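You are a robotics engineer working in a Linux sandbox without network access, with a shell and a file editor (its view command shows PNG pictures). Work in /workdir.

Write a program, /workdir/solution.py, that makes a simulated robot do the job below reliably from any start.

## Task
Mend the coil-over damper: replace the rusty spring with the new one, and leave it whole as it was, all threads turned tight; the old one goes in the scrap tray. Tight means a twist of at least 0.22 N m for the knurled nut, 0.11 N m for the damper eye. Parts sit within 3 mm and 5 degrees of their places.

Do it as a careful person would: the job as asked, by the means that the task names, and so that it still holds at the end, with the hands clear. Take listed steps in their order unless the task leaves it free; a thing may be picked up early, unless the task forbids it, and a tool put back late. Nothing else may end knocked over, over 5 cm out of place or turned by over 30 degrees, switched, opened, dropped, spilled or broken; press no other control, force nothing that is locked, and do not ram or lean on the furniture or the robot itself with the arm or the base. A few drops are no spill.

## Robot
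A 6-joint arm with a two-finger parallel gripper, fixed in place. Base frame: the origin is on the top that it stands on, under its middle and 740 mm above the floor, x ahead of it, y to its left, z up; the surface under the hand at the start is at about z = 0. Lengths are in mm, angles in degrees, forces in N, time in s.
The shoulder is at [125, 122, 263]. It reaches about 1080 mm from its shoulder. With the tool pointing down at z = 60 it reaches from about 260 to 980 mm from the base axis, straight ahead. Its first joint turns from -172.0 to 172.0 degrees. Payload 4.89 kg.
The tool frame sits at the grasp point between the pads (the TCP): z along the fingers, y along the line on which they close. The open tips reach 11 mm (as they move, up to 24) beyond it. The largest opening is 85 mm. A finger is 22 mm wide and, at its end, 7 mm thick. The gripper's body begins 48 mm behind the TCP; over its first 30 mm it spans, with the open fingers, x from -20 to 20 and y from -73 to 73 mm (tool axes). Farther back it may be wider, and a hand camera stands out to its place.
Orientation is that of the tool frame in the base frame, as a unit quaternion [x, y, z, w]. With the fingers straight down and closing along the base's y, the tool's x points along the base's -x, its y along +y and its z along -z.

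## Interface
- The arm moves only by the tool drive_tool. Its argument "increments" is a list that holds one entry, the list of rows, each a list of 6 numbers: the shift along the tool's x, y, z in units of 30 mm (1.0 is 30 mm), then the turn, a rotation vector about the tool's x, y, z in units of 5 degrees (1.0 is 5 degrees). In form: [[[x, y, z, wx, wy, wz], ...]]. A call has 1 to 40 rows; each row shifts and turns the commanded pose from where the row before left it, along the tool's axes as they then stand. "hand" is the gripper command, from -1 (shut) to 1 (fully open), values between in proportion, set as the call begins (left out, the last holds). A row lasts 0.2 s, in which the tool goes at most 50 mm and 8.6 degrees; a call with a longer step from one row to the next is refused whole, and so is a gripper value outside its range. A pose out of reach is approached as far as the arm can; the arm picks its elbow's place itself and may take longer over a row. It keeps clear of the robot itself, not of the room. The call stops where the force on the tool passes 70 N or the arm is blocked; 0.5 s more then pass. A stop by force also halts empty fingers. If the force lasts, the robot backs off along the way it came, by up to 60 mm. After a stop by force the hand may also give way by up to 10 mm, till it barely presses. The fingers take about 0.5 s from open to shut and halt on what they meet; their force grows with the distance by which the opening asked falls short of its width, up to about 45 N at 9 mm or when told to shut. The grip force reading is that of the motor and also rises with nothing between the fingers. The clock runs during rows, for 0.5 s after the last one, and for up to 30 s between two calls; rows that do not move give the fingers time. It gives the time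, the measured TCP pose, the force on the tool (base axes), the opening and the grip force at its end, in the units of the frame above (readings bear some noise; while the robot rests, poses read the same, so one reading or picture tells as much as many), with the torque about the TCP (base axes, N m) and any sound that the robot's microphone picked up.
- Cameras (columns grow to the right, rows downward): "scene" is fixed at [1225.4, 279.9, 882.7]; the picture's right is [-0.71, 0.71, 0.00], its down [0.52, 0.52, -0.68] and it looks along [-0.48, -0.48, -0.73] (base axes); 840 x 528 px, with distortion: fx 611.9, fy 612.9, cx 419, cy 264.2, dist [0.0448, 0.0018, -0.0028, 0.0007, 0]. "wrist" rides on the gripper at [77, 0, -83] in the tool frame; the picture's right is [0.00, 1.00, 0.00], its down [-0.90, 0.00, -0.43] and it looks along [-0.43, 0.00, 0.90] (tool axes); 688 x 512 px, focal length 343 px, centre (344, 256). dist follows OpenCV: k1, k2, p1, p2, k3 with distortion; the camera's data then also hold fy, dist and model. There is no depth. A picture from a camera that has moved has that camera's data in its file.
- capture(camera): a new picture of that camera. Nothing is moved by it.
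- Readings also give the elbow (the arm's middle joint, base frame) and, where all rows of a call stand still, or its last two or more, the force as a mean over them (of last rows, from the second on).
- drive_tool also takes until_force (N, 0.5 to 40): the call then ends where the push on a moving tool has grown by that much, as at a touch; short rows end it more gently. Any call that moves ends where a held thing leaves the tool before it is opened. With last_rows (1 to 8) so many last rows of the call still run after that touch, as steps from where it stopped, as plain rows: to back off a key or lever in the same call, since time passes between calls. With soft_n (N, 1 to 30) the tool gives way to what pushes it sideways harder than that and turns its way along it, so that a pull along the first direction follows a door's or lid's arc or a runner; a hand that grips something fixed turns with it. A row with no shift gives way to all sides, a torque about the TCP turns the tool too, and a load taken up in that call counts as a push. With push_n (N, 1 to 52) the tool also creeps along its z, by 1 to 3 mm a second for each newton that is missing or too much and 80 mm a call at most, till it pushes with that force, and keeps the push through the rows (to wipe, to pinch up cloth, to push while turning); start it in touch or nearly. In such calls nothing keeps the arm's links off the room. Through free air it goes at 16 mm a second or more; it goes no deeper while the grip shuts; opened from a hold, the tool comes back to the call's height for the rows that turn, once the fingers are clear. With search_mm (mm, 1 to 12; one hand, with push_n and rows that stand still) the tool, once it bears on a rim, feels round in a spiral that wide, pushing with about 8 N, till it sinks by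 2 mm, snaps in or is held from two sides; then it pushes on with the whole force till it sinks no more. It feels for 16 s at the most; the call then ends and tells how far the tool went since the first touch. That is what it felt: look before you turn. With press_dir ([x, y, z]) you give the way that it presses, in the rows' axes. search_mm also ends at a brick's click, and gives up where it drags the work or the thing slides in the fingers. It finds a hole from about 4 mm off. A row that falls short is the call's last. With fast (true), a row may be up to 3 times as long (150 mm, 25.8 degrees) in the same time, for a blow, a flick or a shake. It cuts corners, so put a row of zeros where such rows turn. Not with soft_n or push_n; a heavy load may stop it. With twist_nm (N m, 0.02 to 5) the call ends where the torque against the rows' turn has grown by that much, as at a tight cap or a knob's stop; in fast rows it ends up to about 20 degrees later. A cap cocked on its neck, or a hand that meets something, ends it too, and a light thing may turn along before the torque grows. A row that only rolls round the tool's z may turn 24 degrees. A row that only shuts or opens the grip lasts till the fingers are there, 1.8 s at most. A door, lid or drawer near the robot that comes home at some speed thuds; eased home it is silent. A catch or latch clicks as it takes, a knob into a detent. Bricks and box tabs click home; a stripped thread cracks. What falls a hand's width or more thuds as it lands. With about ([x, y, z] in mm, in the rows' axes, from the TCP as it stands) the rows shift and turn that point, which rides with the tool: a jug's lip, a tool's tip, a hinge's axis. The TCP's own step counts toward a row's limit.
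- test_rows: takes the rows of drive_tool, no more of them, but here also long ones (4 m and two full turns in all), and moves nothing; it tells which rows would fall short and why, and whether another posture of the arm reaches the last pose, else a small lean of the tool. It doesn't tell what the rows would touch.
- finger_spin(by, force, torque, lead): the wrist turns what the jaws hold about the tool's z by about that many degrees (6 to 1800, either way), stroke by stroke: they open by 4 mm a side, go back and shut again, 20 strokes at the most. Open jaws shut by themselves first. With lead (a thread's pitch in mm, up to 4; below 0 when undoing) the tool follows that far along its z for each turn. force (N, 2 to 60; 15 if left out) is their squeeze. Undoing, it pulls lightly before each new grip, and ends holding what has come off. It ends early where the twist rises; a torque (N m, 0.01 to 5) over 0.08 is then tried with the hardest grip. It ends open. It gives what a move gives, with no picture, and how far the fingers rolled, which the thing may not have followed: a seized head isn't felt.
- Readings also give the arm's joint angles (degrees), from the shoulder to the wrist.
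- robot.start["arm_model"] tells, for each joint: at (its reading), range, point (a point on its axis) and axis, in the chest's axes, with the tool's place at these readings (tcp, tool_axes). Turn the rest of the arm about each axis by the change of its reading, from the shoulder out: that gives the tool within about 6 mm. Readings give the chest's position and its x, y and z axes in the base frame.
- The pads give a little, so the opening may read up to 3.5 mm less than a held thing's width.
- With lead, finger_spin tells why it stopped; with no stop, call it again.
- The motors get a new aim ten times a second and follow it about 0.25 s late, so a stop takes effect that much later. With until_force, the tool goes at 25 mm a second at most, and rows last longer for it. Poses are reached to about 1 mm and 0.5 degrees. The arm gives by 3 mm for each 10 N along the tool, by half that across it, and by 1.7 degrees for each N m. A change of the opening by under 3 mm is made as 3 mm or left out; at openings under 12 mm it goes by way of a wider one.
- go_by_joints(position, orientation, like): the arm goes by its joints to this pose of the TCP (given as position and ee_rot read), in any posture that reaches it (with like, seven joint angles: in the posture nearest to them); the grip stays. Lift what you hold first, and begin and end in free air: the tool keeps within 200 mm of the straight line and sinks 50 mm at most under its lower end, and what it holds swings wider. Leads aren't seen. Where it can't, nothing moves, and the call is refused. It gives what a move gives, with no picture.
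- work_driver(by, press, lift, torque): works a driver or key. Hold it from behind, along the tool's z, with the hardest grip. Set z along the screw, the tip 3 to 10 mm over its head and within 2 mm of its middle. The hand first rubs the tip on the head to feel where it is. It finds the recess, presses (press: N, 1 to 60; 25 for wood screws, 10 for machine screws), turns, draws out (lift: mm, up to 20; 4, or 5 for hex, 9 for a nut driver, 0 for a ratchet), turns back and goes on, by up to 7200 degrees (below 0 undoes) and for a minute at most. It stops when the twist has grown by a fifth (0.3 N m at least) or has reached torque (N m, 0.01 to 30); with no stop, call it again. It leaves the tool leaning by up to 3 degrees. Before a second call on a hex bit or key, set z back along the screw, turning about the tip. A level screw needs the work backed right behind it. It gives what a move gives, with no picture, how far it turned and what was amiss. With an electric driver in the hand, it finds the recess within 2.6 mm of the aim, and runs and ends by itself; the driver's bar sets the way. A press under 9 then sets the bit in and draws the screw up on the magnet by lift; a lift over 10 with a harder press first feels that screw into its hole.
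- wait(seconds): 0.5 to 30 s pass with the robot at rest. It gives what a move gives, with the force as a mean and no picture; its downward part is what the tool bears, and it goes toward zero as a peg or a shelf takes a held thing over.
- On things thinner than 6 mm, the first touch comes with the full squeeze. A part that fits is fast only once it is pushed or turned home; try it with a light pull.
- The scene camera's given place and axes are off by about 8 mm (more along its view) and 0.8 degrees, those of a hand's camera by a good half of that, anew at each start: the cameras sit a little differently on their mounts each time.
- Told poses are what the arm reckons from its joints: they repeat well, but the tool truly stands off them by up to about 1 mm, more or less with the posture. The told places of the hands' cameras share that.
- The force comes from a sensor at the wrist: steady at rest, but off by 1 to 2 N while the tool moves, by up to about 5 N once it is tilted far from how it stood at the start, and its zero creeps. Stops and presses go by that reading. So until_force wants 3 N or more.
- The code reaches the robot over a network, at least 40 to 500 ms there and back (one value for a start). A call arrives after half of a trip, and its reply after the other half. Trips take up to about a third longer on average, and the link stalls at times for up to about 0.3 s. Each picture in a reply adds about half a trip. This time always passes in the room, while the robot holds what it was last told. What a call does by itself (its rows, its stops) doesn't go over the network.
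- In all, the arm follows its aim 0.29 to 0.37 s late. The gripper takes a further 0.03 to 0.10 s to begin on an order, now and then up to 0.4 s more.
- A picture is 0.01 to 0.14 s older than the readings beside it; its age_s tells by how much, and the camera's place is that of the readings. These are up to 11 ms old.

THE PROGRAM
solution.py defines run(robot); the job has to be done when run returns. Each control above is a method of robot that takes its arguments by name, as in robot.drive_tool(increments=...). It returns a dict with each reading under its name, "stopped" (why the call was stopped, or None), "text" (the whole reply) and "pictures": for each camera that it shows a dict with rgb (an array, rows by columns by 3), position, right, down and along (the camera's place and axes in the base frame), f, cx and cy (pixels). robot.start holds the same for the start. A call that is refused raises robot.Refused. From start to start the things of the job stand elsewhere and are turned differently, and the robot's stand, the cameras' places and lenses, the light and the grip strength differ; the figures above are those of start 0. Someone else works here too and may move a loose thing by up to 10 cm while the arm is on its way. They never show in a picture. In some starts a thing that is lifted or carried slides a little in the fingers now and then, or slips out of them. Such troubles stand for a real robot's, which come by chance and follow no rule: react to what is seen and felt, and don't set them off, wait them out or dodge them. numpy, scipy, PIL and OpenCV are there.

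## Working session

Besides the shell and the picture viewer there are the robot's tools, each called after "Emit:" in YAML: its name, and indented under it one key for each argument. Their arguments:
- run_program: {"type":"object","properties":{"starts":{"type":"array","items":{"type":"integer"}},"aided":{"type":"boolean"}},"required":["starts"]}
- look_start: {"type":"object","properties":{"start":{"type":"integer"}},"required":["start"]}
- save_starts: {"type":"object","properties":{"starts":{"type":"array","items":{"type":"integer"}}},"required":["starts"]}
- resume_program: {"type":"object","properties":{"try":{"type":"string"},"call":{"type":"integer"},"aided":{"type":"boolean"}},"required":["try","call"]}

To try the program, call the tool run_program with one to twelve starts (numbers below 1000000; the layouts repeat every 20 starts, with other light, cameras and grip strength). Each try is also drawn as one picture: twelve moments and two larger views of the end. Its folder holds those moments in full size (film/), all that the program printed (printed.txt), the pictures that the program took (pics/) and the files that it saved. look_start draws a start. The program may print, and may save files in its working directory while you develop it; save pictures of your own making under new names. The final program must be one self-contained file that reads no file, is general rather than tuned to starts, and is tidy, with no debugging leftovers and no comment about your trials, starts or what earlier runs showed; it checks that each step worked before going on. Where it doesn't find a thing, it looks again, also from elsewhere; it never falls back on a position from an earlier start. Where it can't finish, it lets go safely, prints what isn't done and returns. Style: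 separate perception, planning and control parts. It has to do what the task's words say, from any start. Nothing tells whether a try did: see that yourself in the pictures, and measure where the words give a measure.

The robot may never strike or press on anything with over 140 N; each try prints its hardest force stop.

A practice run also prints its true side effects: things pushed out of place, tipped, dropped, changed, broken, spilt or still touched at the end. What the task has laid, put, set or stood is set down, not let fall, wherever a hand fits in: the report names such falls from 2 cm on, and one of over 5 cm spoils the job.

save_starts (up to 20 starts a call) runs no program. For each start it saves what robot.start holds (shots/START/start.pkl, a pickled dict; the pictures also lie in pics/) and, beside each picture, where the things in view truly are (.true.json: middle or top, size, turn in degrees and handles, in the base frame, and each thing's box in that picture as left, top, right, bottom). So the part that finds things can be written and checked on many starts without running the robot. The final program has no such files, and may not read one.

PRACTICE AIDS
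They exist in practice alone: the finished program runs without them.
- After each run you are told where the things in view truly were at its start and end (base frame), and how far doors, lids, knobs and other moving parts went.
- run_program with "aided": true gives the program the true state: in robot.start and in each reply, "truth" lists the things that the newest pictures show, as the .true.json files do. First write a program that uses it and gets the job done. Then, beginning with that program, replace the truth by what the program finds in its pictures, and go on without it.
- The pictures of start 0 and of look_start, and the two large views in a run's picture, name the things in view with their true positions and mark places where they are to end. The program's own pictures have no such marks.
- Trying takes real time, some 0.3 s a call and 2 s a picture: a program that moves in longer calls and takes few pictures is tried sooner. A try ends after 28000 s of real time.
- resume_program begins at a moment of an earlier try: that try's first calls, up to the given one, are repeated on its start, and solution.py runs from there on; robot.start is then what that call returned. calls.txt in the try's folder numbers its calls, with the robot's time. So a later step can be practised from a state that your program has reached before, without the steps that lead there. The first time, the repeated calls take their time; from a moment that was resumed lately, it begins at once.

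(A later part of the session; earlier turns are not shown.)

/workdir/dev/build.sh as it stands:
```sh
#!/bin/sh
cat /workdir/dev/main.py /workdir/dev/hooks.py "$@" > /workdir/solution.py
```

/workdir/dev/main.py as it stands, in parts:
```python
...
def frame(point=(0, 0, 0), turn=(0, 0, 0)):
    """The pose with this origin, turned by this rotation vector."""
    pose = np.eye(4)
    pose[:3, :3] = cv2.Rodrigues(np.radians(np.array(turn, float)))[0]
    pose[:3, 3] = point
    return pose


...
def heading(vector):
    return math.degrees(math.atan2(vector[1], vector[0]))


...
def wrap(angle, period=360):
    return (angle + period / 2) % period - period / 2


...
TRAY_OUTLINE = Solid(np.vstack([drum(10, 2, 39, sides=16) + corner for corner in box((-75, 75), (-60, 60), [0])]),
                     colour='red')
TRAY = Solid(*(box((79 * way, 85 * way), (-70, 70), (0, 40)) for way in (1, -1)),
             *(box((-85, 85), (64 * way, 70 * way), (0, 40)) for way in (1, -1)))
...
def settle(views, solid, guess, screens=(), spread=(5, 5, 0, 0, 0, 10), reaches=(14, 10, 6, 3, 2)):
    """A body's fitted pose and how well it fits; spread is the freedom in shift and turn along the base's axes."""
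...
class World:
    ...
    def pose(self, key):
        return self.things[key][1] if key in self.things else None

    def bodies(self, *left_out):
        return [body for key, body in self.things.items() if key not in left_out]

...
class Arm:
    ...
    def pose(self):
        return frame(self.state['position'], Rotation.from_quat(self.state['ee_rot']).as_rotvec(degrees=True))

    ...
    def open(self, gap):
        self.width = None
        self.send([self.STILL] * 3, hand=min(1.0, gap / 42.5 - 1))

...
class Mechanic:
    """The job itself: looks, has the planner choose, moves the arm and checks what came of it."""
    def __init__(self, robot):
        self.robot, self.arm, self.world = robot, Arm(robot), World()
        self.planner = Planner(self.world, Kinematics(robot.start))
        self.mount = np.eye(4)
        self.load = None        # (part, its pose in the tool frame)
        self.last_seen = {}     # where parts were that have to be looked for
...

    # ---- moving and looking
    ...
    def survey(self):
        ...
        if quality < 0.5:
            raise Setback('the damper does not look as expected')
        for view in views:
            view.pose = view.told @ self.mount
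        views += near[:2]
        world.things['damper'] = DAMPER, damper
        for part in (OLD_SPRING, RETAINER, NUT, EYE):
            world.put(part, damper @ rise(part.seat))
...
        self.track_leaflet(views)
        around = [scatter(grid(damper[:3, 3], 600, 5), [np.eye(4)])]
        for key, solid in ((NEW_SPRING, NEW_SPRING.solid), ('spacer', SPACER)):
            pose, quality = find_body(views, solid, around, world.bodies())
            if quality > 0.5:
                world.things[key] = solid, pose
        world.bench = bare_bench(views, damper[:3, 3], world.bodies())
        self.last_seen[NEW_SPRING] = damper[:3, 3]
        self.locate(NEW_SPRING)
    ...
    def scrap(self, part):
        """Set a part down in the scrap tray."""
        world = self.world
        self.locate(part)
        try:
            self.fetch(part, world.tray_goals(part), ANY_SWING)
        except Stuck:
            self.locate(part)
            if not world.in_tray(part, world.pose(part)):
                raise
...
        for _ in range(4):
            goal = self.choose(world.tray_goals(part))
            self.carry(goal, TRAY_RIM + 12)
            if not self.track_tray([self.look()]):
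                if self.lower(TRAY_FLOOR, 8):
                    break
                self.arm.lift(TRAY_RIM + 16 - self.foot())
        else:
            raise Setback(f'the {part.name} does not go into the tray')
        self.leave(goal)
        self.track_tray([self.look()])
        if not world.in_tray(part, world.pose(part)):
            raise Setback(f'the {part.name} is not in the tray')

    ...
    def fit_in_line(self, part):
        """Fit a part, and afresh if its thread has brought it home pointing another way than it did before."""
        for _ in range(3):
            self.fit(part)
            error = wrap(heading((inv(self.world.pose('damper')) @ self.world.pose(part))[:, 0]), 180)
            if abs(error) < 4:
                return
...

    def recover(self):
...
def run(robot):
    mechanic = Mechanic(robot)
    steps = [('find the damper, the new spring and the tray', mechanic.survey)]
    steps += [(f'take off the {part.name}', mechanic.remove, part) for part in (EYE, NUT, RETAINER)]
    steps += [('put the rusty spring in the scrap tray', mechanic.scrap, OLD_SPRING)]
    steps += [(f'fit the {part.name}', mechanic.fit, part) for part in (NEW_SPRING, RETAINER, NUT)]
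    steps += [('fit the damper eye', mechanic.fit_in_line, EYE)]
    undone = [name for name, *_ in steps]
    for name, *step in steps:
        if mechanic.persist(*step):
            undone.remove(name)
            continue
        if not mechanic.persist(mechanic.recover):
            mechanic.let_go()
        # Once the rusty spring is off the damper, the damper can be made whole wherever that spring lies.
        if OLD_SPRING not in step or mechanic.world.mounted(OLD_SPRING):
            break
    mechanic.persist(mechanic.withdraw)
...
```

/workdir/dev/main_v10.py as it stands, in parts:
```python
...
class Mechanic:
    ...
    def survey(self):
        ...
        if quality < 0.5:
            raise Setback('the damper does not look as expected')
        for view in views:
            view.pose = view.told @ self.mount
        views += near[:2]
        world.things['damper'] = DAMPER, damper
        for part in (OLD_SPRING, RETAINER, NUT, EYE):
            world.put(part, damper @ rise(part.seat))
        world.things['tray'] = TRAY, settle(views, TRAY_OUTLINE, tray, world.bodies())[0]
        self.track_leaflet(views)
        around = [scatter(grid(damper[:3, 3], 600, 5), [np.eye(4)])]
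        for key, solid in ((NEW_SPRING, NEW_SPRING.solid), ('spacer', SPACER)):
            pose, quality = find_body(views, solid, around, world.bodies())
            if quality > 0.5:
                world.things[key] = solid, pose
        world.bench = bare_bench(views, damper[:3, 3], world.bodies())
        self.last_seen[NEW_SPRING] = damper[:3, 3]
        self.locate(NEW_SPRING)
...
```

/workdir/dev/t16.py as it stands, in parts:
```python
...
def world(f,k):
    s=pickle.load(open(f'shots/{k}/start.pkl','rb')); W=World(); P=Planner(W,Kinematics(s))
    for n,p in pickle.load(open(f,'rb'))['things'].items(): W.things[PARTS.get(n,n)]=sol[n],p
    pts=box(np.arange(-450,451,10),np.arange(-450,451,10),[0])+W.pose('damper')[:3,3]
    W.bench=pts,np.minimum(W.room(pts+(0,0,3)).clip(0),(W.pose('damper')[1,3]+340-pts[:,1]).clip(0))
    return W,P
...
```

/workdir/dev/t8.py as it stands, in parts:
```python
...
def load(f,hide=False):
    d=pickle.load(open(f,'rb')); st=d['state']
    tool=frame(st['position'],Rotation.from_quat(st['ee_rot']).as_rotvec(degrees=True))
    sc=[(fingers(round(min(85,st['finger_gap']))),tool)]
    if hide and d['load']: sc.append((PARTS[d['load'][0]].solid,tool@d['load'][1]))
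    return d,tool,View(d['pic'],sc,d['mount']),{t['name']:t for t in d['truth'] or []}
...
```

```bash
cd /workdir && sed -n 1105,1563p solution.py
```

```text
    def locate(self, part):
        """Make sure that a part's pose is known, looking for it from more and more places."""
        if part in self.world.things:
            return
        tried = []
        for view, poses in itertools.chain(self.near_views(part, [(0, 0, turn) for turn in (0, 130, -130)]),
                                           self.far_views(part),
                                           self.near_views(part, [(*(200 * way), 0) for way in circle(6)])):
            for _ in range(2):
                for other in tried:
                    poses = poses[norm(poses[:, :2, 3] - other, axis=1) > 50]
                guess = hunt([view], [(part.solid, np.eye(4))], poses, self.world.bodies()) if len(poses) else None
                if guess is None:
                    break
                if self.inspect(part, apply(guess, part.solid.middle)):
                    return
                tried.append(guess[:2, 3])
            tried = tried[-2:]
        raise Setback(f'the {part.name} is not to be seen')

    def inspect(self, part, point):
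        """Look closely at a point from two sides and note the part's pose if it is there."""
        world = self.world
        views = [self.look_from(tool) for tool in self.planner.vantage_pair(point)
                 if self.planner.route(self.arm.aim, tool, self.arm.gap, None)]
        fit = find_body(views, part.solid, world.places(part, point, 70, 3), world.bodies())
        if fit[0] is None:
            return False
        pose, quality = loosen(views, part.solid, fit, world.bodies(), 15)
        room = world.room(apply(pose, [part.solid.middle]), *['tray'] * (quality > 0.7))
        if quality > part.likeness and (world.on_rod(pose) or room > 2):
            world.put(part, pose)
        return part in world.things

    def recheck(self, part):
        """Look at a part from where the hand is and update its pose; returns how far off that was."""
        def offset(pose):
            return norm(apply(pose, part.solid.corners) - apply(known, part.solid.corners), axis=1).max()

        known, views = self.world.pose(part), [self.look()]
        pose, quality = settle(views, part.solid, known, self.world.bodies(part))
        if quality < part.likeness + (0.1 if offset(pose) > 2 else -0.1):   # to confirm a pose takes less
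            pose = self.refind(part, views, (pose, quality))
        if part.symmetric and tilt(inv(known) @ pose) > 90:
            pose = pose @ part.flip
        change = inv(known) @ pose
        if part.round and tilt(change) < 30:
            pose = pose @ spin(-heading(change[:, 0]))
        self.world.put(part, pose)
        return offset(pose)

    def refind(self, part, views, fit):
        """The pose of a part that fits badly where it should be: it may lean, or have been moved."""
        world, known, screens = self.world, self.world.pose(part), self.world.bodies(part)
        fit = loosen(views, part.solid, fit, screens, 4)
        if fit[1] < part.likeness + 0.1 and not world.on_rod(known):
            upright, lying, *_ = world.places(part, known[:3, 3], 140, 3)
            found = find_body(views, part.solid, [lying if 45 < tilt(known) < 135 else upright], screens)
            fit = found if found[1] > fit[1] + 0.15 else fit
        if fit[1] < part.likeness:
            self.lose(part)
            raise Setback(f'the {part.name} is not where it was')
        return fit[0]

    def lose(self, part):
        self.last_seen[part] = apply(self.world.things.pop(part)[1], part.solid.middle)

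    def track_tray(self, views):
        """Note where the tray is now; True if it has been moved."""
        known, screens = self.world.pose('tray'), self.world.bodies('tray')
        pose, quality = fit_tray(views, known, screens)
        if quality < 0.8:
            pose = find_tray(views, known[:3, 3], 140, screens, max(0.3, quality + 0.15))
        if pose is None or norm(pose[:2, 3] - known[:2, 3]) < 10:
            return False
        self.world.things['tray'] = TRAY, pose
        return True

    def track_leaflet(self, views):
        if 'leaflet' in self.world.things:
            pose, quality = fit_leaflet(views, self.world.pose('leaflet'), self.world.bodies('leaflet'))
            if quality > 0.7:
                self.world.things['leaflet'] = LEAFLET, pose

    def check_hold(self):
        """See how the held part sits in the fingers."""
        part, before = self.load
        hold = measure_hold(self.look(hide_load=False), part, self.arm.pose, before, self.arm.gap)
        slide = apply(hold, part.solid.middle) - apply(before, part.solid.middle)
        if norm(slide) > 12:
            self.load = part, frame(slide) @ before
            raise Setback(f'the {part.name} has slid too far in the fingers')
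        self.load = part, hold

    # ---- taking and setting down

    def approach(self, part, goals, swings):
        """Hover over a part, ready for a grasp that suits one of the goals; returns the Plan."""
        arm, world, steady = self.arm, self.world, False
        for _ in range(6):
            plan = self.planner.transfer(part, goals, swings, arm.aim)
            if plan is None:
                raise Setback(f'the {part.name} cannot be gripped where it is')
            if steady and norm(plan.tool[:2, 3] - arm.aim[:2, 3]) < 6 and norm(turn_of(plan.tool @ inv(arm.aim))) < 12:
                return plan
            lift = part.solid.heights(world.pose(part))[1] + 16 - fingers(round(plan.gap)).heights(plan.tool)[0]
            if abs(arm.gap - plan.gap) > 3:
                arm.open(plan.gap)
            self.travel(rise(lift) @ plan.tool)
            steady = part.thread and world.mounted(part) or self.recheck(part) < 6
        raise Setback(f'the {part.name} does not keep still')

    def take(self, part, goals, swings):
        """Grip a part so that it can go to one of the goals, and lift it clear."""
        arm, world = self.arm, self.world
        plan = self.approach(part, goals, swings)
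        on_rod = world.mounted(part)
        arm.fly(glide(arm.aim, rise(arm.aim[2, 3] - plan.tool[2, 3]) @ plan.tool))
        if arm.feel(plan.tool) or norm(arm.pose[:3, 3] - plan.tool[:3, 3]) > 3:
            self.planner.balked.append(plan.tool)
            self.lose(part)
            raise Setback(f'the fingers did not get to the {part.name}')
        if on_rod and part.thread:
            plan.hold = self.unscrew(part)
        elif self.recheck(part) > 5:
            raise Setback(f'the {part.name} has moved')
        else:
            arm.grip(plan.width)
        del world.things[part]
        self.load = part, plan.hold
        if not arm.lift(ROD_TOP + 15 - self.foot() if on_rod else 25, step=8):
            raise Setback(f'the {part.name} is caught')
        self.check_hold()

    def choose(self, goals):
        """The easiest of these poses for the held part; if need be, one where the hand may touch down first."""
        for spare in (0, 7, SAG):
            goal = self.planner.destination(*self.load, self.arm.gap, goals, spare)[0]
            if goal is not None:
                return goal
        raise Setback(f'the {self.load[0].name} cannot be brought there as it is held')

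    def carry(self, goal, lift):
        """Bring the held part to hang this far over a pose, allowing for how it sits in the fingers."""
        self.travel(rise(lift + SAG) @ goal @ inv(self.load[1]))
        for _ in range(2):
            self.check_hold()
            self.arm.fly(glide(self.arm.aim, rise(lift) @ goal @ inv(self.load[1]), 8))

    def foot(self):
        part, hold = self.load
        return part.solid.heights(self.arm.pose @ hold)[0]

    def lower(self, floor, slack):
        """Lower the held part till it touches; True if that was about at the floor's height."""
        arm = self.arm
        touched = self.foot() - floor > 8 and arm.feel(rise(floor + 6 - self.foot()) @ arm.aim)
        touched = touched or arm.feel(rise(floor - slack - 3 - self.foot()) @ arm.aim, step=1.2, force=3)
        return touched and abs(self.foot() - floor) < slack

    def release(self):
        """Open the fingers and rise clear of the part."""
        arm, (part, hold) = self.arm, self.load
        pose, self.load = arm.pose @ hold, None
        self.world.put(part, pose)
        arm.open(min(85, arm.gap + 16))
        top = max(part.solid.heights(pose)[1], ROD_TOP * self.world.on_rod(pose))
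        arm.lift(top + 16 - fingers(round(arm.gap)).heights(arm.aim)[0])

    def leave(self, goal):
        """Let go of a part that has touched down at about this pose, and see that it has stayed."""
        part = self.load[0]
        self.release()
        shift = apply(self.world.pose(part), part.solid.middle) - apply(goal, part.solid.middle)
        self.world.put(part, frame((*shift[:2], 0)) @ goal)
        self.recheck(part)

    def set_down(self, goals):
        goal = self.choose(goals)
        self.carry(goal, 16)
        if not self.lower(0, 8):
            self.world.block(goal[:3, 3])
            raise Setback('something is in the way on the bench')
        self.leave(goal)

    def put_aside(self):
        """Set the held part down as it hangs, by feel alone, on the nearest free bench."""
        arm, world, (part, hold) = self.arm, self.world, self.load
        if world.on_rod(arm.pose @ hold):
            arm.lift(max(0, ROD_TOP + 15 - self.foot()))
        if self.foot() > SAG:
            hanging = part.resting(frame(turn=turn_of(arm.pose @ hold)))
            goal = self.choose(world.bench_goals(part, [turn @ hanging for turn in UPRIGHT], 90, arm.pose @ hold))
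            self.travel(rise(16 + SAG) @ goal @ inv(hold))
        self.lower(0, 2 * SAG)
        if self.foot() > SAG:
            world.block(apply(arm.pose @ hold, part.solid.middle))
            raise Setback('something is in the way on the bench')
        self.release()
        self.lose(part)

    def rearrange(self, part):
        """Bring a part that lies badly to open bench: upright if that can be done, else on its side."""
        world, planner = self.world, self.planner
        lying = (goal for goal in world.bench_goals(part, part.lying, 150) if planner.can_stand_up(part, goal))
        for goals in map(list, (world.bench_goals(part, UPRIGHT, 130), lying)):
            if goals and planner.transfer(part, goals, ANY_SWING, self.arm.aim):
                self.take(part, goals, ANY_SWING)
                return self.set_down(goals)
        self.draw_out(part)

    def draw_out(self, part):
        """Draw a part that is hemmed in into the open, with the fingertips resting on it."""
        arm, way = self.arm, self.planner.drag(part)
        if way is None or self.world.mounted(part):
            self.lose(part)
            raise Stuck(f'the {part.name} cannot be gripped where it is')
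        tool, shift = way
        arm.open(3)
        self.travel(rise(25) @ tool)
        if arm.feel(rise(-9) @ tool, step=1.5):
            arm.lift(-1)
            arm.feel(frame(shift) @ arm.aim, force=12)
        self.world.put(part, frame(shift / 2) @ self.world.pose(part))
        arm.follow(self.planner.ladder(arm.aim)[1:3])
        arm.open(85)
        self.lose(part)

    def fetch(self, part, goals, swings):
        """Take a part for one of the goals, first rearranging it as often as that needs."""
        for _ in range(5):
            self.locate(part)
            if self.planner.transfer(part, goals, swings, self.arm.aim):
                return self.take(part, goals, swings)
            self.rearrange(part)
        raise Stuck(f'the {part.name} cannot be gripped as it has to be')

    # ---- threads

    def stroke_start(self, part, yaw, way):
        """The tool's yaw at which a part with this yaw is gripped for the longest stroke this way (+1, -1)."""
        end = self.arm.yaw_limits()[way < 0]
        return end if part.round else end + way * (way * (yaw - end) % 180)

    def regrip(self, part, foot, yaw, way):
        """Let go of a part on its thread, wind the wrist back and grip it again, square on the rod."""
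        arm = self.arm
        grasp, width = part.grasp()
        arm.open(max(part.widths) + 14)
        arm.tare()
        start = self.stroke_start(part, yaw, way)
        arm.roll(start - angles(arm.aim)[0])
        arm.fly(glide(arm.aim, frame((*self.world.pose('damper')[:2, 3], foot), (0, 0, start)) @ grasp, 5))
        arm.tare()
        arm.grip(width)
        return inv(grasp)

    def is_fast(self, extra=0.0):
        """Try with a light pull whether the held part is on its thread; it stays raised if it is not."""
        arm = self.arm
        height = arm.aim[2, 3] + extra
        arm.lift(extra + 2.5, still=3)
        if arm.pose[2, 3] - height > 1.5 and arm.lift_force > -3.5:
            return False
        arm.lift(-2.5)
        return True

    def unscrew(self, part):
        """Undo a part stroke by stroke till it is free; returns its pose in the tool frame."""
        arm, thread, pose = self.arm, part.thread, self.world.pose(part)
        foot, yaw = pose[2, 3], heading(pose[:, 0])
        for _ in range(int(2 * thread.turns) + 6):
            hold = self.regrip(part, foot, yaw, 1)
            angle = arm.yaw_limits()[1] - angles(arm.aim)[0]
            if not arm.roll(angle):
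                raise Setback(f'the {part.name} does not turn')
            lead = thread.pitch * angle / 360
            foot, yaw = min(foot + lead, max(foot, part.entry)), angles(arm.aim)[0]
            self.world.put(part, frame((*pose[:2, 3], foot), (0, 0, yaw)))
            if not self.is_fast(lead):
                return hold
        raise Setback(f'the {part.name} does not come off')

    def check_way_up(self):
        """The nut's ends look alike, but upside down it sinks past its thread. It is then parked to be turned over."""
        part, hold = self.load
        if part is NUT and self.foot() < part.entry - 3:
            self.load = part, hold @ part.flip
            self.arm.lift(ROD_TOP + 15 - self.foot())
            self.set_down(self.world.bench_goals(part, [turn @ part.flip for turn in UPRIGHT], 150))
            raise Setback(f'the {part.name} finds no thread this way up')

    def start_thread(self, part):
        """Turn the held part, which rests on its thread, about the rod till it is fast; returns the angle."""
        arm, axis = self.arm, frame(self.world.pose('damper')[:3, 3])
        angle = angles(arm.aim)[0] - arm.yaw_limits()[0]
        arm.bear(2.5)
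        self.check_way_up()
        turns = np.linspace(0, angle, math.ceil(angle / 8) + 1)[1:]
        arm.follow([axis @ rise(-part.thread.pitch * turn / 360) @ spin(-turn) @ inv(axis) @ arm.aim for turn in turns],
                   twist_nm=part.thread.torque)
        arm.bear(0)
        if not self.is_fast():
            raise Setback(f'the thread of the {part.name} did not take')
        return angle

    def screw_home(self, part, left):
        """Turn a part that is on its thread, with about this angle left, till it is tight."""
        arm, thread, snug = self.arm, part.thread, False
        for _ in range(int(2 * thread.turns) + 6):
            hold = self.regrip(part, part.seat + thread.pitch * max(0, left) / 360, angles(arm.aim)[0], -1)
            self.load = part, hold
            start, end = angles(arm.aim)[0], arm.yaw_limits()[0]
            quick = np.clip(left - 55, 0, start - end)
            arm.lift(-thread.pitch * np.clip(left, 0, start - end) / 360)
            guard = {'twist_nm': thread.torque / 2}
            if snug or not (arm.roll(-quick, **guard) and arm.roll(end - angles(arm.aim)[0], 5, **guard)):
                while arm.twist < thread.torque and angles(arm.aim)[0] > end + 2:
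                    arm.roll(-1.2, still=1)
                if arm.twist >= thread.torque:
                    return left - (start - angles(arm.aim)[0])
            left -= start - angles(arm.aim)[0]
            snug = left < 40 and arm.twist > 0.4 * thread.torque
        raise Setback(f'the {part.name} does not get tight')

    # ---- the steps of the job

    def remove(self, part):
        """Take a part off the damper and park it on the bench."""
        self.locate(part)
        if self.world.mounted(part):
            goals = self.world.bench_goals(part, UPRIGHT, 110)
            self.fetch(part, goals, [0])
            self.set_down(goals)

    def scrap(self, part):
        """Set a part down in the scrap tray."""
        world = self.world
        self.locate(part)
        try:
            self.fetch(part, world.tray_goals(part), ANY_SWING)
        except Stuck:
            self.locate(part)
            if not world.in_tray(part, world.pose(part)):
                raise
            return print(f'The {part.name} has fallen into the tray and is left as it lies.')
        for _ in range(4):
            goal = self.choose(world.tray_goals(part))
            self.carry(goal, TRAY_RIM + 12)
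            if not self.track_tray([self.look()]):
                if self.lower(TRAY_FLOOR, 8):
                    break
                self.arm.lift(TRAY_RIM + 16 - self.foot())
        else:
            raise Setback(f'the {part.name} does not go into the tray')
        self.leave(goal)
        self.track_tray([self.look()])
        if not world.in_tray(part, world.pose(part)):
            raise Setback(f'the {part.name} is not in the tray')

    def fit(self, part):
        """Put a part on the damper, and turn it tight if it has a thread."""
        arm, world, damper, thread = self.arm, self.world, self.world.pose('damper'), part.thread
        floor, lift = part.entry, ROD_TOP + 10 - part.entry
        goals = [damper @ rise(floor) @ turn for turn in (UPRIGHT if part.round else (spin(0), spin(180)))]
        self.fetch(part, goals, (0, -15, 15, -30, 30) if part is NEW_SPRING else [0])
        goal = self.choose(goals)
        if thread:
            self.travel(rise(lift + SAG) @ goal @ inv(self.load[1]))
            turn = self.stroke_start(part, heading(damper[:, 0]) - thread.slack, -1) - angles(arm.aim)[0]
            goal = goal @ spin(turn if part.round else 180 * round(turn / 180) - thread.slack)
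        for _ in range(3):
            self.carry(goal, lift)
            if self.lower(floor, 2.8):
                break
            self.check_way_up()
            arm.search(3, 8)
            if self.foot() < floor + 2.8 or self.lower(floor, 2.8):
                break
            arm.lift(ROD_TOP + 10 - self.foot())
        else:
            raise Setback(f'the {part.name} does not go onto the damper')
        if thread:
            self.screw_home(part, 360 * thread.turns - self.start_thread(part))
        self.release()
        pose, quality = settle([self.look()], part.solid, world.pose(part), world.bodies(part), (1, 1, 3, 0, 0, 5))
        world.put(part, pose)
        if quality < 0.3 or abs(pose[2, 3] - part.seat) > 3.5 or norm(pose[:2, 3] - damper[:2, 3]) > 3:
            self.lose(part)
            raise Setback(f'the {part.name} does not sit as it should')

    def fit_in_line(self, part):
        """Fit a part, and afresh if its thread has brought it home pointing another way than it did before."""
        for _ in range(3):
            self.fit(part)
            error = wrap(heading((inv(self.world.pose('damper')) @ self.world.pose(part))[:, 0]), 180)
            if abs(error) < 4:
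                return
        print(f'The {part.name} is tight, but points {abs(error):.0f} degrees off its former direction.')

    def recover(self):
        """After a setback: leave the hand empty and in free air, without letting anything fall."""
        arm = self.arm
        if self.load and arm.width:
            part, hold = self.load
            if part.thread and self.world.on_rod(arm.pose @ hold) and self.foot() < ROD_TOP and self.is_fast():
                return self.release()
            return self.put_aside()
        if self.load:
            self.last_seen[self.load[0]] = arm.pose[:3, 3]
            self.world.things.pop(self.load[0], None)
            self.load = None
            arm.wait(4)     # a fallen part has to come to rest before it is looked for
        arm.open(min(85, arm.gap + 12))
        arm.follow(self.planner.ladder(arm.aim)[1:5])
        arm.open(85)

    def let_go(self):
        """As a last resort, lower the held part onto whatever is under it."""
        if self.load and self.arm.width:
            self.arm.feel(rise(-self.foot() - 10) @ self.arm.aim)
            self.release()

    def withdraw(self):
        point = self.arm.aim[:3, 3] * min(1, 620 / norm(self.arm.aim[:2, 3]))
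        self.travel(posture((*point[:2], 400), easy_yaw(point)))

    def persist(self, step, *arguments):
        """Do a step, trying again after setbacks; True if it was done."""
        for attempt in range(10):
            try:
                if attempt:
                    self.recover()
                step(*arguments)
                return True
            except (Setback, self.robot.Refused) as error:
                print(f'Setback: {error}.')
        return False


def run(robot):
    mechanic = Mechanic(robot)
    steps = [('find the damper, the new spring and the tray', mechanic.survey)]
    steps += [(f'take off the {part.name}', mechanic.remove, part) for part in (EYE, NUT, RETAINER)]
    steps += [('put the rusty spring in the scrap tray', mechanic.scrap, OLD_SPRING)]
    steps += [(f'fit the {part.name}', mechanic.fit, part) for part in (NEW_SPRING, RETAINER, NUT)]
    steps += [('fit the damper eye', mechanic.fit_in_line, EYE)]
    undone = [name for name, *_ in steps]
    for name, *step in steps:
        if mechanic.persist(*step):
            undone.remove(name)
            continue
        if not mechanic.persist(mechanic.recover):
            mechanic.let_go()
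        # Once the rusty spring is off the damper, the damper can be made whole wherever that spring lies.
        if OLD_SPRING not in step or mechanic.world.mounted(OLD_SPRING):
            break
    mechanic.persist(mechanic.withdraw)
    print(f'Not done: {"; ".join(undone)}.' if undone else 'The damper is mended and the rusty spring is scrapped.')
```

```bash
cd /workdir && cat runs/032_start136/calls.txt | cut -c1-220 | head -130; ls runs/032_start136/pics; ls dev
```

```text
1 0.1 s capture
2 2.4 s drive_tool
3 2.5 s capture
4 4.9 s drive_tool
5 5.0 s capture
6 10.3 s drive_tool
7 10.4 s capture
8 16.0 s drive_tool
9 16.1 s capture
10 18.6 s drive_tool
11 18.7 s capture
12 22.1 s drive_tool
13 22.2 s capture
14 25.6 s drive_tool
15 25.8 s capture
16 29.2 s drive_tool
17 29.3 s capture
18 33.1 s drive_tool
19 38.3 s drive_tool
20 39.4 s drive_tool
21 43.0 s drive_tool
22 44.3 s drive_tool
23 46.6 s drive_tool
24 47.7 s drive_tool
25 49.4 s drive_tool
26 53.0 s drive_tool
27 54.5 s drive_tool
28 55.4 s drive_tool
29 56.9 s drive_tool
30 59.2 s drive_tool
31 60.3 s drive_tool
32 62.1 s drive_tool
33 64.4 s drive_tool
34 65.9 s drive_tool
35 66.8 s drive_tool
36 68.4 s drive_tool
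37 70.7 s drive_tool
38 71.8 s drive_tool
39 73.7 s drive_tool
40 76.0 s drive_tool
41 77.5 s drive_tool
42 78.5 s drive_tool
43 80.0 s drive_tool
44 82.3 s drive_tool
45 83.4 s drive_tool
46 85.1 s drive_tool
47 87.4 s drive_tool
48 88.9 s drive_tool
49 89.9 s drive_tool
50 91.4 s drive_tool
51 93.7 s drive_tool
52 94.8 s drive_tool
53 96.5 s drive_tool
54 98.8 s drive_tool
55 100.3 s drive_tool
56 101.2 s drive_tool
57 102.8 s drive_tool
58 105.1 s drive_tool
59 106.2 s drive_tool
60 107.9 s drive_tool
61 110.2 s drive_tool
62 111.7 s drive_tool
63 112.6 s drive_tool
64 114.2 s drive_tool
65 116.5 s drive_tool
66 117.6 s drive_tool
67 119.3 s drive_tool
68 121.6 s drive_tool
69 123.1 s drive_tool
70 124.0 s drive_tool
71 126.0 s drive_tool
72 128.3 s drive_tool
73 129.4 s drive_tool
74 131.2 s drive_tool
75 133.5 s drive_tool
76 135.0 s drive_tool
77 136.3 s drive_tool
78 136.4 s capture
79 141.7 s drive_tool
80 141.8 s capture
81 143.7 s drive_tool
82 143.8 s capture
83 145.0 s drive_tool
84 146.7 s drive_tool
85 149.0 s drive_tool
86 150.5 s drive_tool
87 152.0 s drive_tool
88 152.2 s capture
89 154.2 s drive_tool
90 157.6 s drive_tool
91 158.8 s drive_tool
92 161.1 s drive_tool
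93 162.6 s drive_tool
94 164.9 s drive_tool
95 166.0 s drive_tool
96 167.8 s drive_tool
97 171.5 s drive_tool
98 173.0 s drive_tool
99 173.9 s drive_tool
100 175.4 s drive_tool
101 179.1 s drive_tool
102 180.2 s drive_tool
103 181.9 s drive_tool
104 185.7 s drive_tool
105 187.2 s drive_tool
106 188.2 s drive_tool
107 189.8 s drive_tool
108 193.5 s drive_tool
109 194.6 s drive_tool
110 196.3 s drive_tool
111 200.0 s drive_tool
112 201.6 s drive_tool
113 202.5 s drive_tool
114 204.0 s drive_tool
115 207.7 s drive_tool
116 208.8 s drive_tool
117 210.5 s drive_tool
118 214.3 s drive_tool
119 215.9 s drive_tool
120 216.8 s drive_tool
121 218.3 s drive_tool
122 222.0 s drive_tool
123 223.2 s drive_tool
124 224.9 s drive_tool
125 228.6 s drive_tool
126 230.1 s drive_tool
127 231.0 s drive_tool
128 232.5 s drive_tool
129 236.2 s drive_tool
130 237.3 s drive_tool
000_scene.json
000_scene.png
000_wrist.json
000_wrist.png
001_scene.json
001_scene.png
003_wrist.json
003_wrist.png
005_wrist.json
005_wrist.png
008_wrist.json
008_wrist.png
011_wrist.json
011_wrist.png
013_wrist.json
013_wrist.png
016_wrist.json
016_wrist.png
018_wrist.json
018_wrist.png
021_wrist.json
021_wrist.png
099_wrist.json
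099_wrist.png
102_wrist.json
102_wrist.png
104_wrist.json
104_wrist.png
111_wrist.json
111_wrist.png
174_wrist.json
174_wrist.png
176_wrist.json
176_wrist.png
178_wrist.json
178_wrist.png
185_wrist.json
185_wrist.png
188_wrist.json
188_wrist.png
191_wrist.json
191_wrist.png
195_wrist.json
195_wrist.png
197_wrist.json
197_wrist.png
199_wrist.json
199_wrist.png
205_wrist.json
205_wrist.png
209_wrist.json
209_wrist.png
212_wrist.json
212_wrist.png
215_wrist.json
215_wrist.png
223_wrist.json
223_wrist.png
225_wrist.json
225_wrist.png
228_wrist.json
228_wrist.png
230_wrist.json
230_wrist.png
232_wrist.json
232_wrist.png
234_wrist.json
234_wrist.png
238_wrist.json
238_wrist.png
241_wrist.json
241_wrist.png
250_wrist.json
250_wrist.png
252_wrist.json
252_wrist.png
254_wrist.json
254_wrist.png
257_wrist.json
257_wrist.png
260_wrist.json
260_wrist.png
264_wrist.json
264_wrist.png
266_wrist.json
266_wrist.png
268_wrist.json
268_wrist.png
276_wrist.json
276_wrist.png
279_wrist.json
279_wrist.png
282_wrist.json
282_wrist.png
285_wrist.json
285_wrist.png
287_wrist.json
287_wrist.png
290_wrist.json
290_wrist.png
296_wrist.json
296_wrist.png
299_wrist.json
299_wrist.png
302_wrist.json
302_wrist.png
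305_wrist.json
305_wrist.png
309_wrist.json
309_wrist.png
311_wrist.json
311_wrist.png
376_wrist.json
376_wrist.png
379_wrist.json
379_wrist.png
382_wrist.json
382_wrist.png
385_wrist.json
385_wrist.png
389_wrist.json
389_wrist.png
391_wrist.json
391_wrist.png
473_wrist.json
473_wrist.png
544_wrist.json
544_wrist.png
547_wrist.json
547_wrist.png
549_wrist.json
549_wrist.png
621_wrist.json
621_wrist.png
aided1.py
build.sh
col.py
col2.py
drops.py
e1.py
e2.py
e3.py
e4.py
e5.py
e6.py
false.py
flip.py
flip_eye.py
hooks.py
lib0.py
main.py
main_v1.py
main_v10.py
main_v2.py
main_v3.py
main_v4.py
main_v5.py
main_v6.py
main_v7.py
main_v8.py
main_v9.py
mkresume.py
mont.py
p1_geom.py
p2_vision.py
pm.py
rect.py
resume.py
t1.py
t10.py
t11.py
t12.py
t13.py
t14.py
t15.py
t16.py
t17.py
t18.py
t19.py
t2.py
t20.py
t21.py
t22.py
t23.py
t24.py
t25.py
t3.py
t4.py
t5.py
t6.py
t7.py
t8.py
t9.py
t_geom.py
tq.py
```

```bash
cd /workdir && md5sum solution.py dev/main.py && python3 - <<'EOF'
import re
s = open('dev/main.py').read()
def swap(old, new):
    global s
    assert s.count(old) == 1, (s.count(old), old)
    s = s.replace(old, new)

swap("""        self.last_seen = {}     # where parts were that have to be looked for
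""", """        self.last_seen = {}     # where parts were that have to be looked for
        self.tray_home = None   # where the tray was first found
        self.flaws = []         # what was done, but not as it should be
""")
swap("""        world.things['tray'] = TRAY, settle(views, TRAY_OUTLINE, tray, world.bodies())[0]
""", """        self.tray_home = settle(views, TRAY_OUTLINE, tray, world.bodies())[0]
        world.things['tray'] = TRAY, self.tray_home
""")
swap("""            return print(f'The {part.name} has fallen into the tray and is left as it lies.')
""", """            return self.flaws.append(f'the {part.name} fell into the tray and cannot be gripped to set it down')
""")
swap("""        print(f'The {part.name} is tight, but points {abs(error):.0f} degrees off its former direction.')
""", """        self.flaws.append(f'the {part.name} is tight, but points {abs(error):.0f} degrees off its former direction')
""")
swap("""                print(f'Setback: {error}.')
        return False

""", """                print(f'Setback: {error}.')
        return False

    def report(self, undone):
        \"\"\"Print what is not done or not as it should be, or else that the job is done.\"\"\"
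        remarks = [f'Not done: {name}.' for name in undone] + [f'Amiss: {flaw}.' for flaw in self.flaws]
        if self.tray_home is not None and 'tray' in self.world.things:
            change = inv(self.tray_home) @ self.world.pose('tray')
            shift, turn = norm(change[:2, 3]), abs(wrap(heading(change[:, 0]), 180))
            if shift > 50 or turn > 30:
                remarks.append(f'The scrap tray is {shift:.0f} mm and {turn:.0f} degrees from where it first stood.')
        if not undone and not self.flaws:
            remarks.insert(0, 'The damper is mended and the rusty spring is scrapped.')
        print('\\n'.join(remarks))

""")
swap("""    print(f'Not done: {"; ".join(undone)}.' if undone else 'The damper is mended and the rusty spring is scrapped.')
""", """    mechanic.report(undone)
""")
open('dev/main.py', 'w').write(s)
EOF
cp dev/main.py dev/main_v11.py && cp dev/main.py solution.py && diff dev/main_v10.py solution.py; awk 'length > 120' solution.py | wc -l
python3 - <<'EOF'
import sys, pickle, glob, types
sys.path.insert(0, '/workdir')
import solution as S
start = pickle.load(open(sorted(glob.glob('/workdir/shots/*/start.pkl'))[0], 'rb'))
m = S.Mechanic(types.SimpleNamespace(start=start))
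print('--- nothing found'); m.report(['find the damper', 'take off the eye'])
m.tray_home = S.frame((700, 100, 0), (0, 0, 20)); m.world.things['tray'] = S.TRAY, S.frame((703, 100, 0), (0, 0, 201))
print('--- all well'); m.report([])
m.world.things['tray'] = S.TRAY, S.frame((790, 110, 0), (0, 0, 45)); m.flaws.append('the rusty spring fell into the tray')
print('--- fell in, tray moved'); m.report([])
EOF
rm -rf /workdir/__pycache__; md5sum solution.py
```

```text
db4620691d8e09559635038019e40d4e  solution.py
db4620691d8e09559635038019e40d4e  dev/main.py
1002a1003,1004
>         self.tray_home = None   # where the tray was first found
>         self.flaws = []         # what was done, but not as it should be
1073c1075,1076
<         world.things['tray'] = TRAY, settle(views, TRAY_OUTLINE, tray, world.bodies())[0]
---
>         self.tray_home = settle(views, TRAY_OUTLINE, tray, world.bodies())[0]
>         world.things['tray'] = TRAY, self.tray_home
1450c1453
<             return print(f'The {part.name} has fallen into the tray and is left as it lies.')
---
>             return self.flaws.append(f'the {part.name} fell into the tray and cannot be gripped to set it down')
1503c1506
<         print(f'The {part.name} is tight, but points {abs(error):.0f} degrees off its former direction.')
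---
>         self.flaws.append(f'the {part.name} is tight, but points {abs(error):.0f} degrees off its former direction')
1543a1547,1558
>     def report(self, undone):
>         """Print what is not done or not as it should be, or else that the job is done."""
>         remarks = [f'Not done: {name}.' for name in undone] + [f'Amiss: {flaw}.' for flaw in self.flaws]
>         if self.tray_home is not None and 'tray' in self.world.things:
>             change = inv(self.tray_home) @ self.world.pose('tray')
>             shift, turn = norm(change[:2, 3]), abs(wrap(heading(change[:, 0]), 180))
>             if shift > 50 or turn > 30:
>                 remarks.append(f'The scrap tray is {shift:.0f} mm and {turn:.0f} degrees from where it first stood.')
>         if not undone and not self.flaws:
>             remarks.insert(0, 'The damper is mended and the rusty spring is scrapped.')
>         print('\n'.join(remarks))
> 
1563c1578
<     print(f'Not done: {"; ".join(undone)}.' if undone else 'The damper is mended and the rusty spring is scrapped.')
---
>     mechanic.report(undone)
0
--- nothing found
Not done: find the damper.
Not done: take off the eye.
--- all well
The damper is mended and the rusty spring is scrapped.
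--- fell in, tray moved
Amiss: the rusty spring fell into the tray.
The scrap tray is 91 mm and 25 degrees from where it first stood.
59feb8fdb992449aabdf00b8e1f9c9d1  solution.py
```

Emit:
run_program:
  starts: [136]
  aided: false

```text
start 136: the program ran to its end; ended at 953 s after 548 calls; force stops 0; side effects: none; picture: runs/033_start136/film.png
truly, at the start (base frame, mm): new spring middle [722.0, -128.0, 45.0], turned -168.0 degrees; spring retainer middle [810.0, -155.0, 154.0], turned 180.0 degrees; knurled nut middle [810.0, -155.0, 167.0], turned 180.0 degrees; damper eye middle [810.0, -155.0, 194.0], turned 180.0 degrees; rusty spring middle [810.0, -155.0, 107.0], turned 180.0 degrees; scrap tray top [1030.0, -155.0, 4.0], turned 180.0 degrees
truly, at the end (base frame, mm): new spring middle [811.0, -155.0, 107.0], turned 178.0 degrees; spring retainer middle [810.0, -155.0, 154.0], turned 164.0 degrees; knurled nut middle [810.0, -155.0, 167.0], turned 117.0 degrees; damper eye middle [810.0, -155.0, 194.0], turned -178.0 degrees; rusty spring middle [1007.0, -155.0, 49.0], turned -180.0 degrees; leaflet middle [720.0, -403.0, 133.0], turned -179.0 degrees
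Setback: the part slipped out of the fingers.
Setback: the part slipped out of the fingers.
Setback: the knurled nut finds no thread this way up.
Setback: the part slipped out of the fingers.
Setback: the knurled nut finds no thread this way up.
The damper is mended and the rusty spring is scrapped.
```

Emit:
run_program:
  starts: [139,140,141,142,143,144,145,146,147,148,149,150]
  aided: false

```text
start 139: the program ran to its end; ended at 707 s after 386 calls; force stops 0; side effects: none; picture: runs/034_start139/film.png
truly, at the start (base frame, mm): new spring middle [814.0, -69.0, 45.0], turned -93.0 degrees; spring retainer middle [760.0, -255.0, 154.0], turned 180.0 degrees; knurled nut middle [760.0, -255.0, 167.0], turned -180.0 degrees; damper eye middle [760.0, -255.0, 194.0], turned 180.0 degrees; rusty spring middle [760.0, -255.0, 107.0], turned 180.0 degrees; scrap tray top [980.0, -255.0, 4.0], turned 180.0 degrees
truly, at the end (base frame, mm): new spring middle [759.0, -255.0, 107.0], turned -110.0 degrees; spring retainer middle [760.0, -255.0, 154.0], turned -180.0 degrees; knurled nut middle [760.0, -255.0, 167.0], turned -40.0 degrees; damper eye middle [760.0, -255.0, 194.0], turned 178.0 degrees; rusty spring middle [981.0, -257.0, 49.0], turned -179.0 degrees
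The damper is mended and the rusty spring is scrapped.

start 140: the program ran to its end; ended at 669 s after 387 calls; force stops 0; side effects: none; picture: runs/034_start140/film.png
truly, at the start (base frame, mm): new spring middle [620.0, -234.0, 45.0], turned -122.0 degrees; spring retainer middle [810.0, -155.0, 154.0], turned 180.0 degrees; knurled nut middle [810.0, -155.0, 167.0], turned -180.0 degrees; damper eye middle [810.0, -155.0, 194.0], turned 180.0 degrees; rusty spring middle [810.0, -155.0, 107.0], turned 180.0 degrees; scrap tray top [1030.0, -155.0, 4.0], turned 180.0 degrees
truly, at the end (base frame, mm): new spring middle [810.0, -155.0, 107.0], turned -126.0 degrees; spring retainer middle [810.0, -155.0, 154.0], turned 165.0 degrees; knurled nut middle [810.0, -155.0, 167.0], turned -58.0 degrees; damper eye middle [810.0, -155.0, 194.0], turned -177.0 degrees; rusty spring middle [1009.0, -153.0, 49.0], turned -180.0 degrees
The damper is mended and the rusty spring is scrapped.

start 141: the program ran to its end; ended at 673 s after 392 calls; force stops 0; side effects: none; picture: runs/034_start141/film.png
truly, at the start (base frame, mm): new spring middle [873.0, -232.0, 45.0], turned 87.0 degrees; spring retainer middle [810.0, -155.0, 154.0], turned 180.0 degrees; knurled nut middle [810.0, -155.0, 167.0], turned -180.0 degrees; damper eye middle [810.0, -155.0, 194.0], turned 180.0 degrees; rusty spring middle [810.0, -155.0, 107.0], turned 180.0 degrees; scrap tray top [1030.0, -155.0, 4.0], turned 180.0 degrees
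truly, at the end (base frame, mm): new spring middle [811.0, -155.0, 107.0], turned 57.0 degrees; spring retainer middle [810.0, -155.0, 154.0], turned 165.0 degrees; knurled nut middle [810.0, -155.0, 167.0], turned -81.0 degrees; damper eye middle [810.0, -155.0, 194.0], turned -179.0 degrees; rusty spring middle [1007.0, -154.0, 49.0], turned 180.0 degrees
The damper is mended and the rusty spring is scrapped.

start 142: the program ran to its end; ended at 1149 s after 559 calls; force stops 0; side effects: none; picture: runs/034_start142/film.png
truly, at the start (base frame, mm): new spring middle [726.0, -62.0, 45.0], turned -7.0 degrees; spring retainer middle [810.0, -155.0, 154.0], turned 180.0 degrees; knurled nut middle [810.0, -155.0, 167.0], turned -180.0 degrees; damper eye middle [810.0, -155.0, 194.0], turned 180.0 degrees; rusty spring middle [810.0, -155.0, 107.0], turned 180.0 degrees; scrap tray top [1030.0, -155.0, 4.0], turned 180.0 degrees
truly, at the end (base frame, mm): new spring middle [810.0, -155.0, 107.0], turned -26.0 degrees; spring retainer middle [809.0, -155.0, 154.0], turned 180.0 degrees; knurled nut middle [810.0, -155.0, 167.0], turned -72.0 degrees; damper eye middle [810.0, -155.0, 194.0], turned 176.0 degrees; rusty spring middle [1006.0, -156.0, 49.0], turned -180.0 degrees
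The damper is mended and the rusty spring is scrapped.

start 143: the program ran to its end; ended at 694 s after 385 calls; force stops 0; side effects: none; picture: runs/034_start143/film.png
truly, at the start (base frame, mm): new spring middle [688.0, -204.0, 45.0], turned 62.0 degrees; spring retainer middle [810.0, -205.0, 154.0], turned 180.0 degrees; knurled nut middle [810.0, -205.0, 167.0], turned 180.0 degrees; damper eye middle [810.0, -205.0, 194.0], turned 180.0 degrees; rusty spring middle [810.0, -205.0, 107.0], turned 180.0 degrees; scrap tray top [1030.0, -205.0, 4.0], turned 180.0 degrees
truly, at the end (base frame, mm): new spring middle [810.0, -205.0, 107.0], turned 55.0 degrees; spring retainer middle [810.0, -205.0, 154.0], turned 164.0 degrees; knurled nut middle [810.0, -205.0, 167.0], turned -59.0 degrees; damper eye middle [810.0, -205.0, 194.0], turned -180.0 degrees; rusty spring middle [1030.0, -205.0, 49.0], turned -133.0 degrees
The damper is mended and the rusty spring is scrapped.

start 144: the program ran to its end; ended at 726 s after 419 calls; force stops 0; side effects: none; picture: runs/034_start144/film.png
truly, at the start (base frame, mm): new spring middle [574.0, -364.0, 45.0], turned 57.0 degrees; spring retainer middle [760.0, -155.0, 154.0], turned 180.0 degrees; knurled nut middle [760.0, -155.0, 167.0], turned 180.0 degrees; damper eye middle [760.0, -155.0, 194.0], turned 180.0 degrees; rusty spring middle [760.0, -155.0, 107.0], turned 180.0 degrees; scrap tray top [980.0, -155.0, 4.0], turned 180.0 degrees
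truly, at the end (base frame, mm): new spring middle [760.0, -156.0, 107.0], turned 71.0 degrees; spring retainer middle [760.0, -155.0, 154.0], turned 165.0 degrees; knurled nut middle [760.0, -155.0, 167.0], turned -78.0 degrees; damper eye middle [760.0, -155.0, 194.0], turned -4.0 degrees; rusty spring middle [982.0, -156.0, 49.0], turned -180.0 degrees; scrap tray top [980.0, -155.0, 4.0], turned 180.0 degrees
The damper is mended and the rusty spring is scrapped.

start 145: the program ran to its end; ended at 771 s after 387 calls; force stops 0; side effects: none; picture: runs/034_start145/film.png
truly, at the start (base frame, mm): new spring middle [680.0, -186.0, 45.0], turned 88.0 degrees; spring retainer middle [810.0, -155.0, 154.0], turned 180.0 degrees; knurled nut middle [810.0, -155.0, 167.0], turned -180.0 degrees; damper eye middle [810.0, -155.0, 194.0], turned 180.0 degrees; rusty spring middle [810.0, -155.0, 107.0], turned 180.0 degrees; scrap tray top [1030.0, -155.0, 4.0], turned 180.0 degrees
truly, at the end (base frame, mm): new spring middle [811.0, -155.0, 107.0], turned 84.0 degrees; spring retainer middle [810.0, -155.0, 154.0], turned 180.0 degrees; knurled nut middle [810.0, -155.0, 167.0], turned -60.0 degrees; damper eye middle [810.0, -155.0, 194.0], turned -176.0 degrees; rusty spring middle [1008.0, -154.0, 49.0], turned -179.0 degrees; leaflet middle [712.0, -404.0, 133.0], turned -165.0 degrees
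The damper is mended and the rusty spring is scrapped.

start 146: the program ran to its end; ended at 850 s after 396 calls; force stops 0; side effects: none; picture: runs/034_start146/film.png
truly, at the start (base frame, mm): new spring middle [652.0, -125.0, 45.0], turned 157.0 degrees; spring retainer middle [810.0, -155.0, 154.0], turned 180.0 degrees; knurled nut middle [810.0, -155.0, 167.0], turned 180.0 degrees; damper eye middle [810.0, -155.0, 194.0], turned 180.0 degrees; rusty spring middle [810.0, -155.0, 107.0], turned 180.0 degrees; scrap tray top [1030.0, -155.0, 4.0], turned 180.0 degrees
truly, at the end (base frame, mm): new spring middle [810.0, -155.0, 107.0], turned 140.0 degrees; spring retainer middle [810.0, -155.0, 154.0], turned 180.0 degrees; knurled nut middle [810.0, -155.0, 167.0], turned -89.0 degrees; damper eye middle [810.0, -155.0, 194.0], turned -179.0 degrees; rusty spring middle [1006.0, -154.0, 49.0], turned -180.0 degrees
The damper is mended and the rusty spring is scrapped.

start 147: the program ran to its end; ended at 893 s after 466 calls; force stops 0; side effects: none; picture: runs/034_start147/film.png
truly, at the start (base frame, mm): new spring middle [631.0, -202.0, 45.0], turned 86.0 degrees; spring retainer middle [760.0, -155.0, 154.0], turned 180.0 degrees; knurled nut middle [760.0, -155.0, 167.0], turned 180.0 degrees; damper eye middle [760.0, -155.0, 194.0], turned 180.0 degrees; rusty spring middle [760.0, -155.0, 107.0], turned 180.0 degrees; scrap tray top [980.0, -155.0, 4.0], turned 180.0 degrees
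truly, at the end (base frame, mm): new spring middle [761.0, -156.0, 107.0], turned -105.0 degrees; spring retainer middle [760.0, -155.0, 154.0], turned 165.0 degrees; knurled nut middle [760.0, -155.0, 167.0], turned -77.0 degrees; damper eye middle [760.0, -155.0, 194.0], turned 177.0 degrees; rusty spring middle [981.0, -155.0, 49.0], turned 180.0 degrees
Setback: the part slipped out of the fingers.
Setback: the part slipped out of the fingers.
Setback: the part slipped out of the fingers.
The damper is mended and the rusty spring is scrapped.

start 148: the program ran to its end; ended at 725 s after 390 calls; force stops 0; side effects: none; picture: runs/034_start148/film.png
truly, at the start (base frame, mm): new spring middle [265.0, -485.0, 45.0], turned -49.0 degrees; spring retainer middle [463.0, -682.0, 154.0], turned 135.0 degrees; knurled nut middle [463.0, -682.0, 167.0], turned 135.0 degrees; damper eye middle [463.0, -682.0, 194.0], turned 135.0 degrees; rusty spring middle [463.0, -682.0, 107.0], turned 135.0 degrees; scrap tray top [619.0, -838.0, 4.0], turned 135.0 degrees
truly, at the end (base frame, mm): new spring middle [463.0, -683.0, 107.0], turned -51.0 degrees; spring retainer middle [463.0, -682.0, 154.0], turned 135.0 degrees; knurled nut middle [463.0, -682.0, 167.0], turned -146.0 degrees; damper eye middle [463.0, -682.0, 194.0], turned 136.0 degrees; rusty spring middle [621.0, -839.0, 49.0], turned 165.0 degrees
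The damper is mended and the rusty spring is scrapped.

start 149: the program ran to its end; ended at 681 s after 391 calls; force stops 0; side effects: none; picture: runs/034_start149/film.png
truly, at the start (base frame, mm): new spring middle [856.0, -249.0, 45.0], turned -123.0 degrees; spring retainer middle [810.0, -155.0, 154.0], turned 180.0 degrees; knurled nut middle [810.0, -155.0, 167.0], turned -180.0 degrees; damper eye middle [810.0, -155.0, 194.0], turned 180.0 degrees; rusty spring middle [810.0, -155.0, 107.0], turned 180.0 degrees; scrap tray top [1030.0, -155.0, 4.0], turned 180.0 degrees
truly, at the end (base frame, mm): new spring middle [810.0, -154.0, 107.0], turned -135.0 degrees; spring retainer middle [810.0, -155.0, 154.0], turned 165.0 degrees; knurled nut middle [810.0, -155.0, 167.0], turned -62.0 degrees; damper eye middle [810.0, -155.0, 194.0], turned 180.0 degrees; rusty spring middle [1008.0, -155.0, 49.0], turned 180.0 degrees; scrap tray top [1030.0, -155.0, 4.0], turned -180.0 degrees
The damper is mended and the rusty spring is scrapped.

start 150: the program ran to its end; ended at 105 s after 54 calls; force stops 0; side effects: none; picture: runs/034_start150/film.png
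truly, at the start (base frame, mm): new spring middle [602.0, -58.0, 45.0], turned 106.0 degrees; spring retainer middle [810.0, -155.0, 154.0], turned 180.0 degrees; knurled nut middle [810.0, -155.0, 167.0], turned -180.0 degrees; damper eye middle [810.0, -155.0, 194.0], turned 180.0 degrees; rusty spring middle [810.0, -155.0, 107.0], turned 180.0 degrees; scrap tray top [1030.0, -155.0, 4.0], turned 180.0 degrees
truly, at the end (base frame, mm): new spring middle [602.0, -58.0, 45.0], turned 106.0 degrees; spring retainer middle [810.0, -155.0, 154.0], turned 180.0 degrees; knurled nut middle [810.0, -155.0, 167.0], turned -180.0 degrees; damper eye middle [810.0, -155.0, 194.0], turned 180.0 degrees; rusty spring middle [810.0, -155.0, 107.0], turned 180.0 degrees; scrap tray top [1030.0, -155.0, 4.0], turned 180.0 degrees
Setback: there is no free place on the bench.
Setback: there is no free place on the bench.
Setback: there is no free place on the bench.
Setback: there is no free place on the bench.
Setback: there is no free place on the bench.
Setback: there is no free place on the bench.
Setback: there is no free place on the bench.
Setback: there is no free place on the bench.
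Setback: there is no free place on the bench.
Setback: there is no free place on the bench.
Not done: take off the damper eye.
Not done: take off the knurled nut.
Not done: take off the spring retainer.
Not done: put the rusty spring in the scrap tray.
Not done: fit the new spring.
Not done: fit the spring retainer.
Not done: fit the knurled nut.
Not done: fit the damper eye.
```

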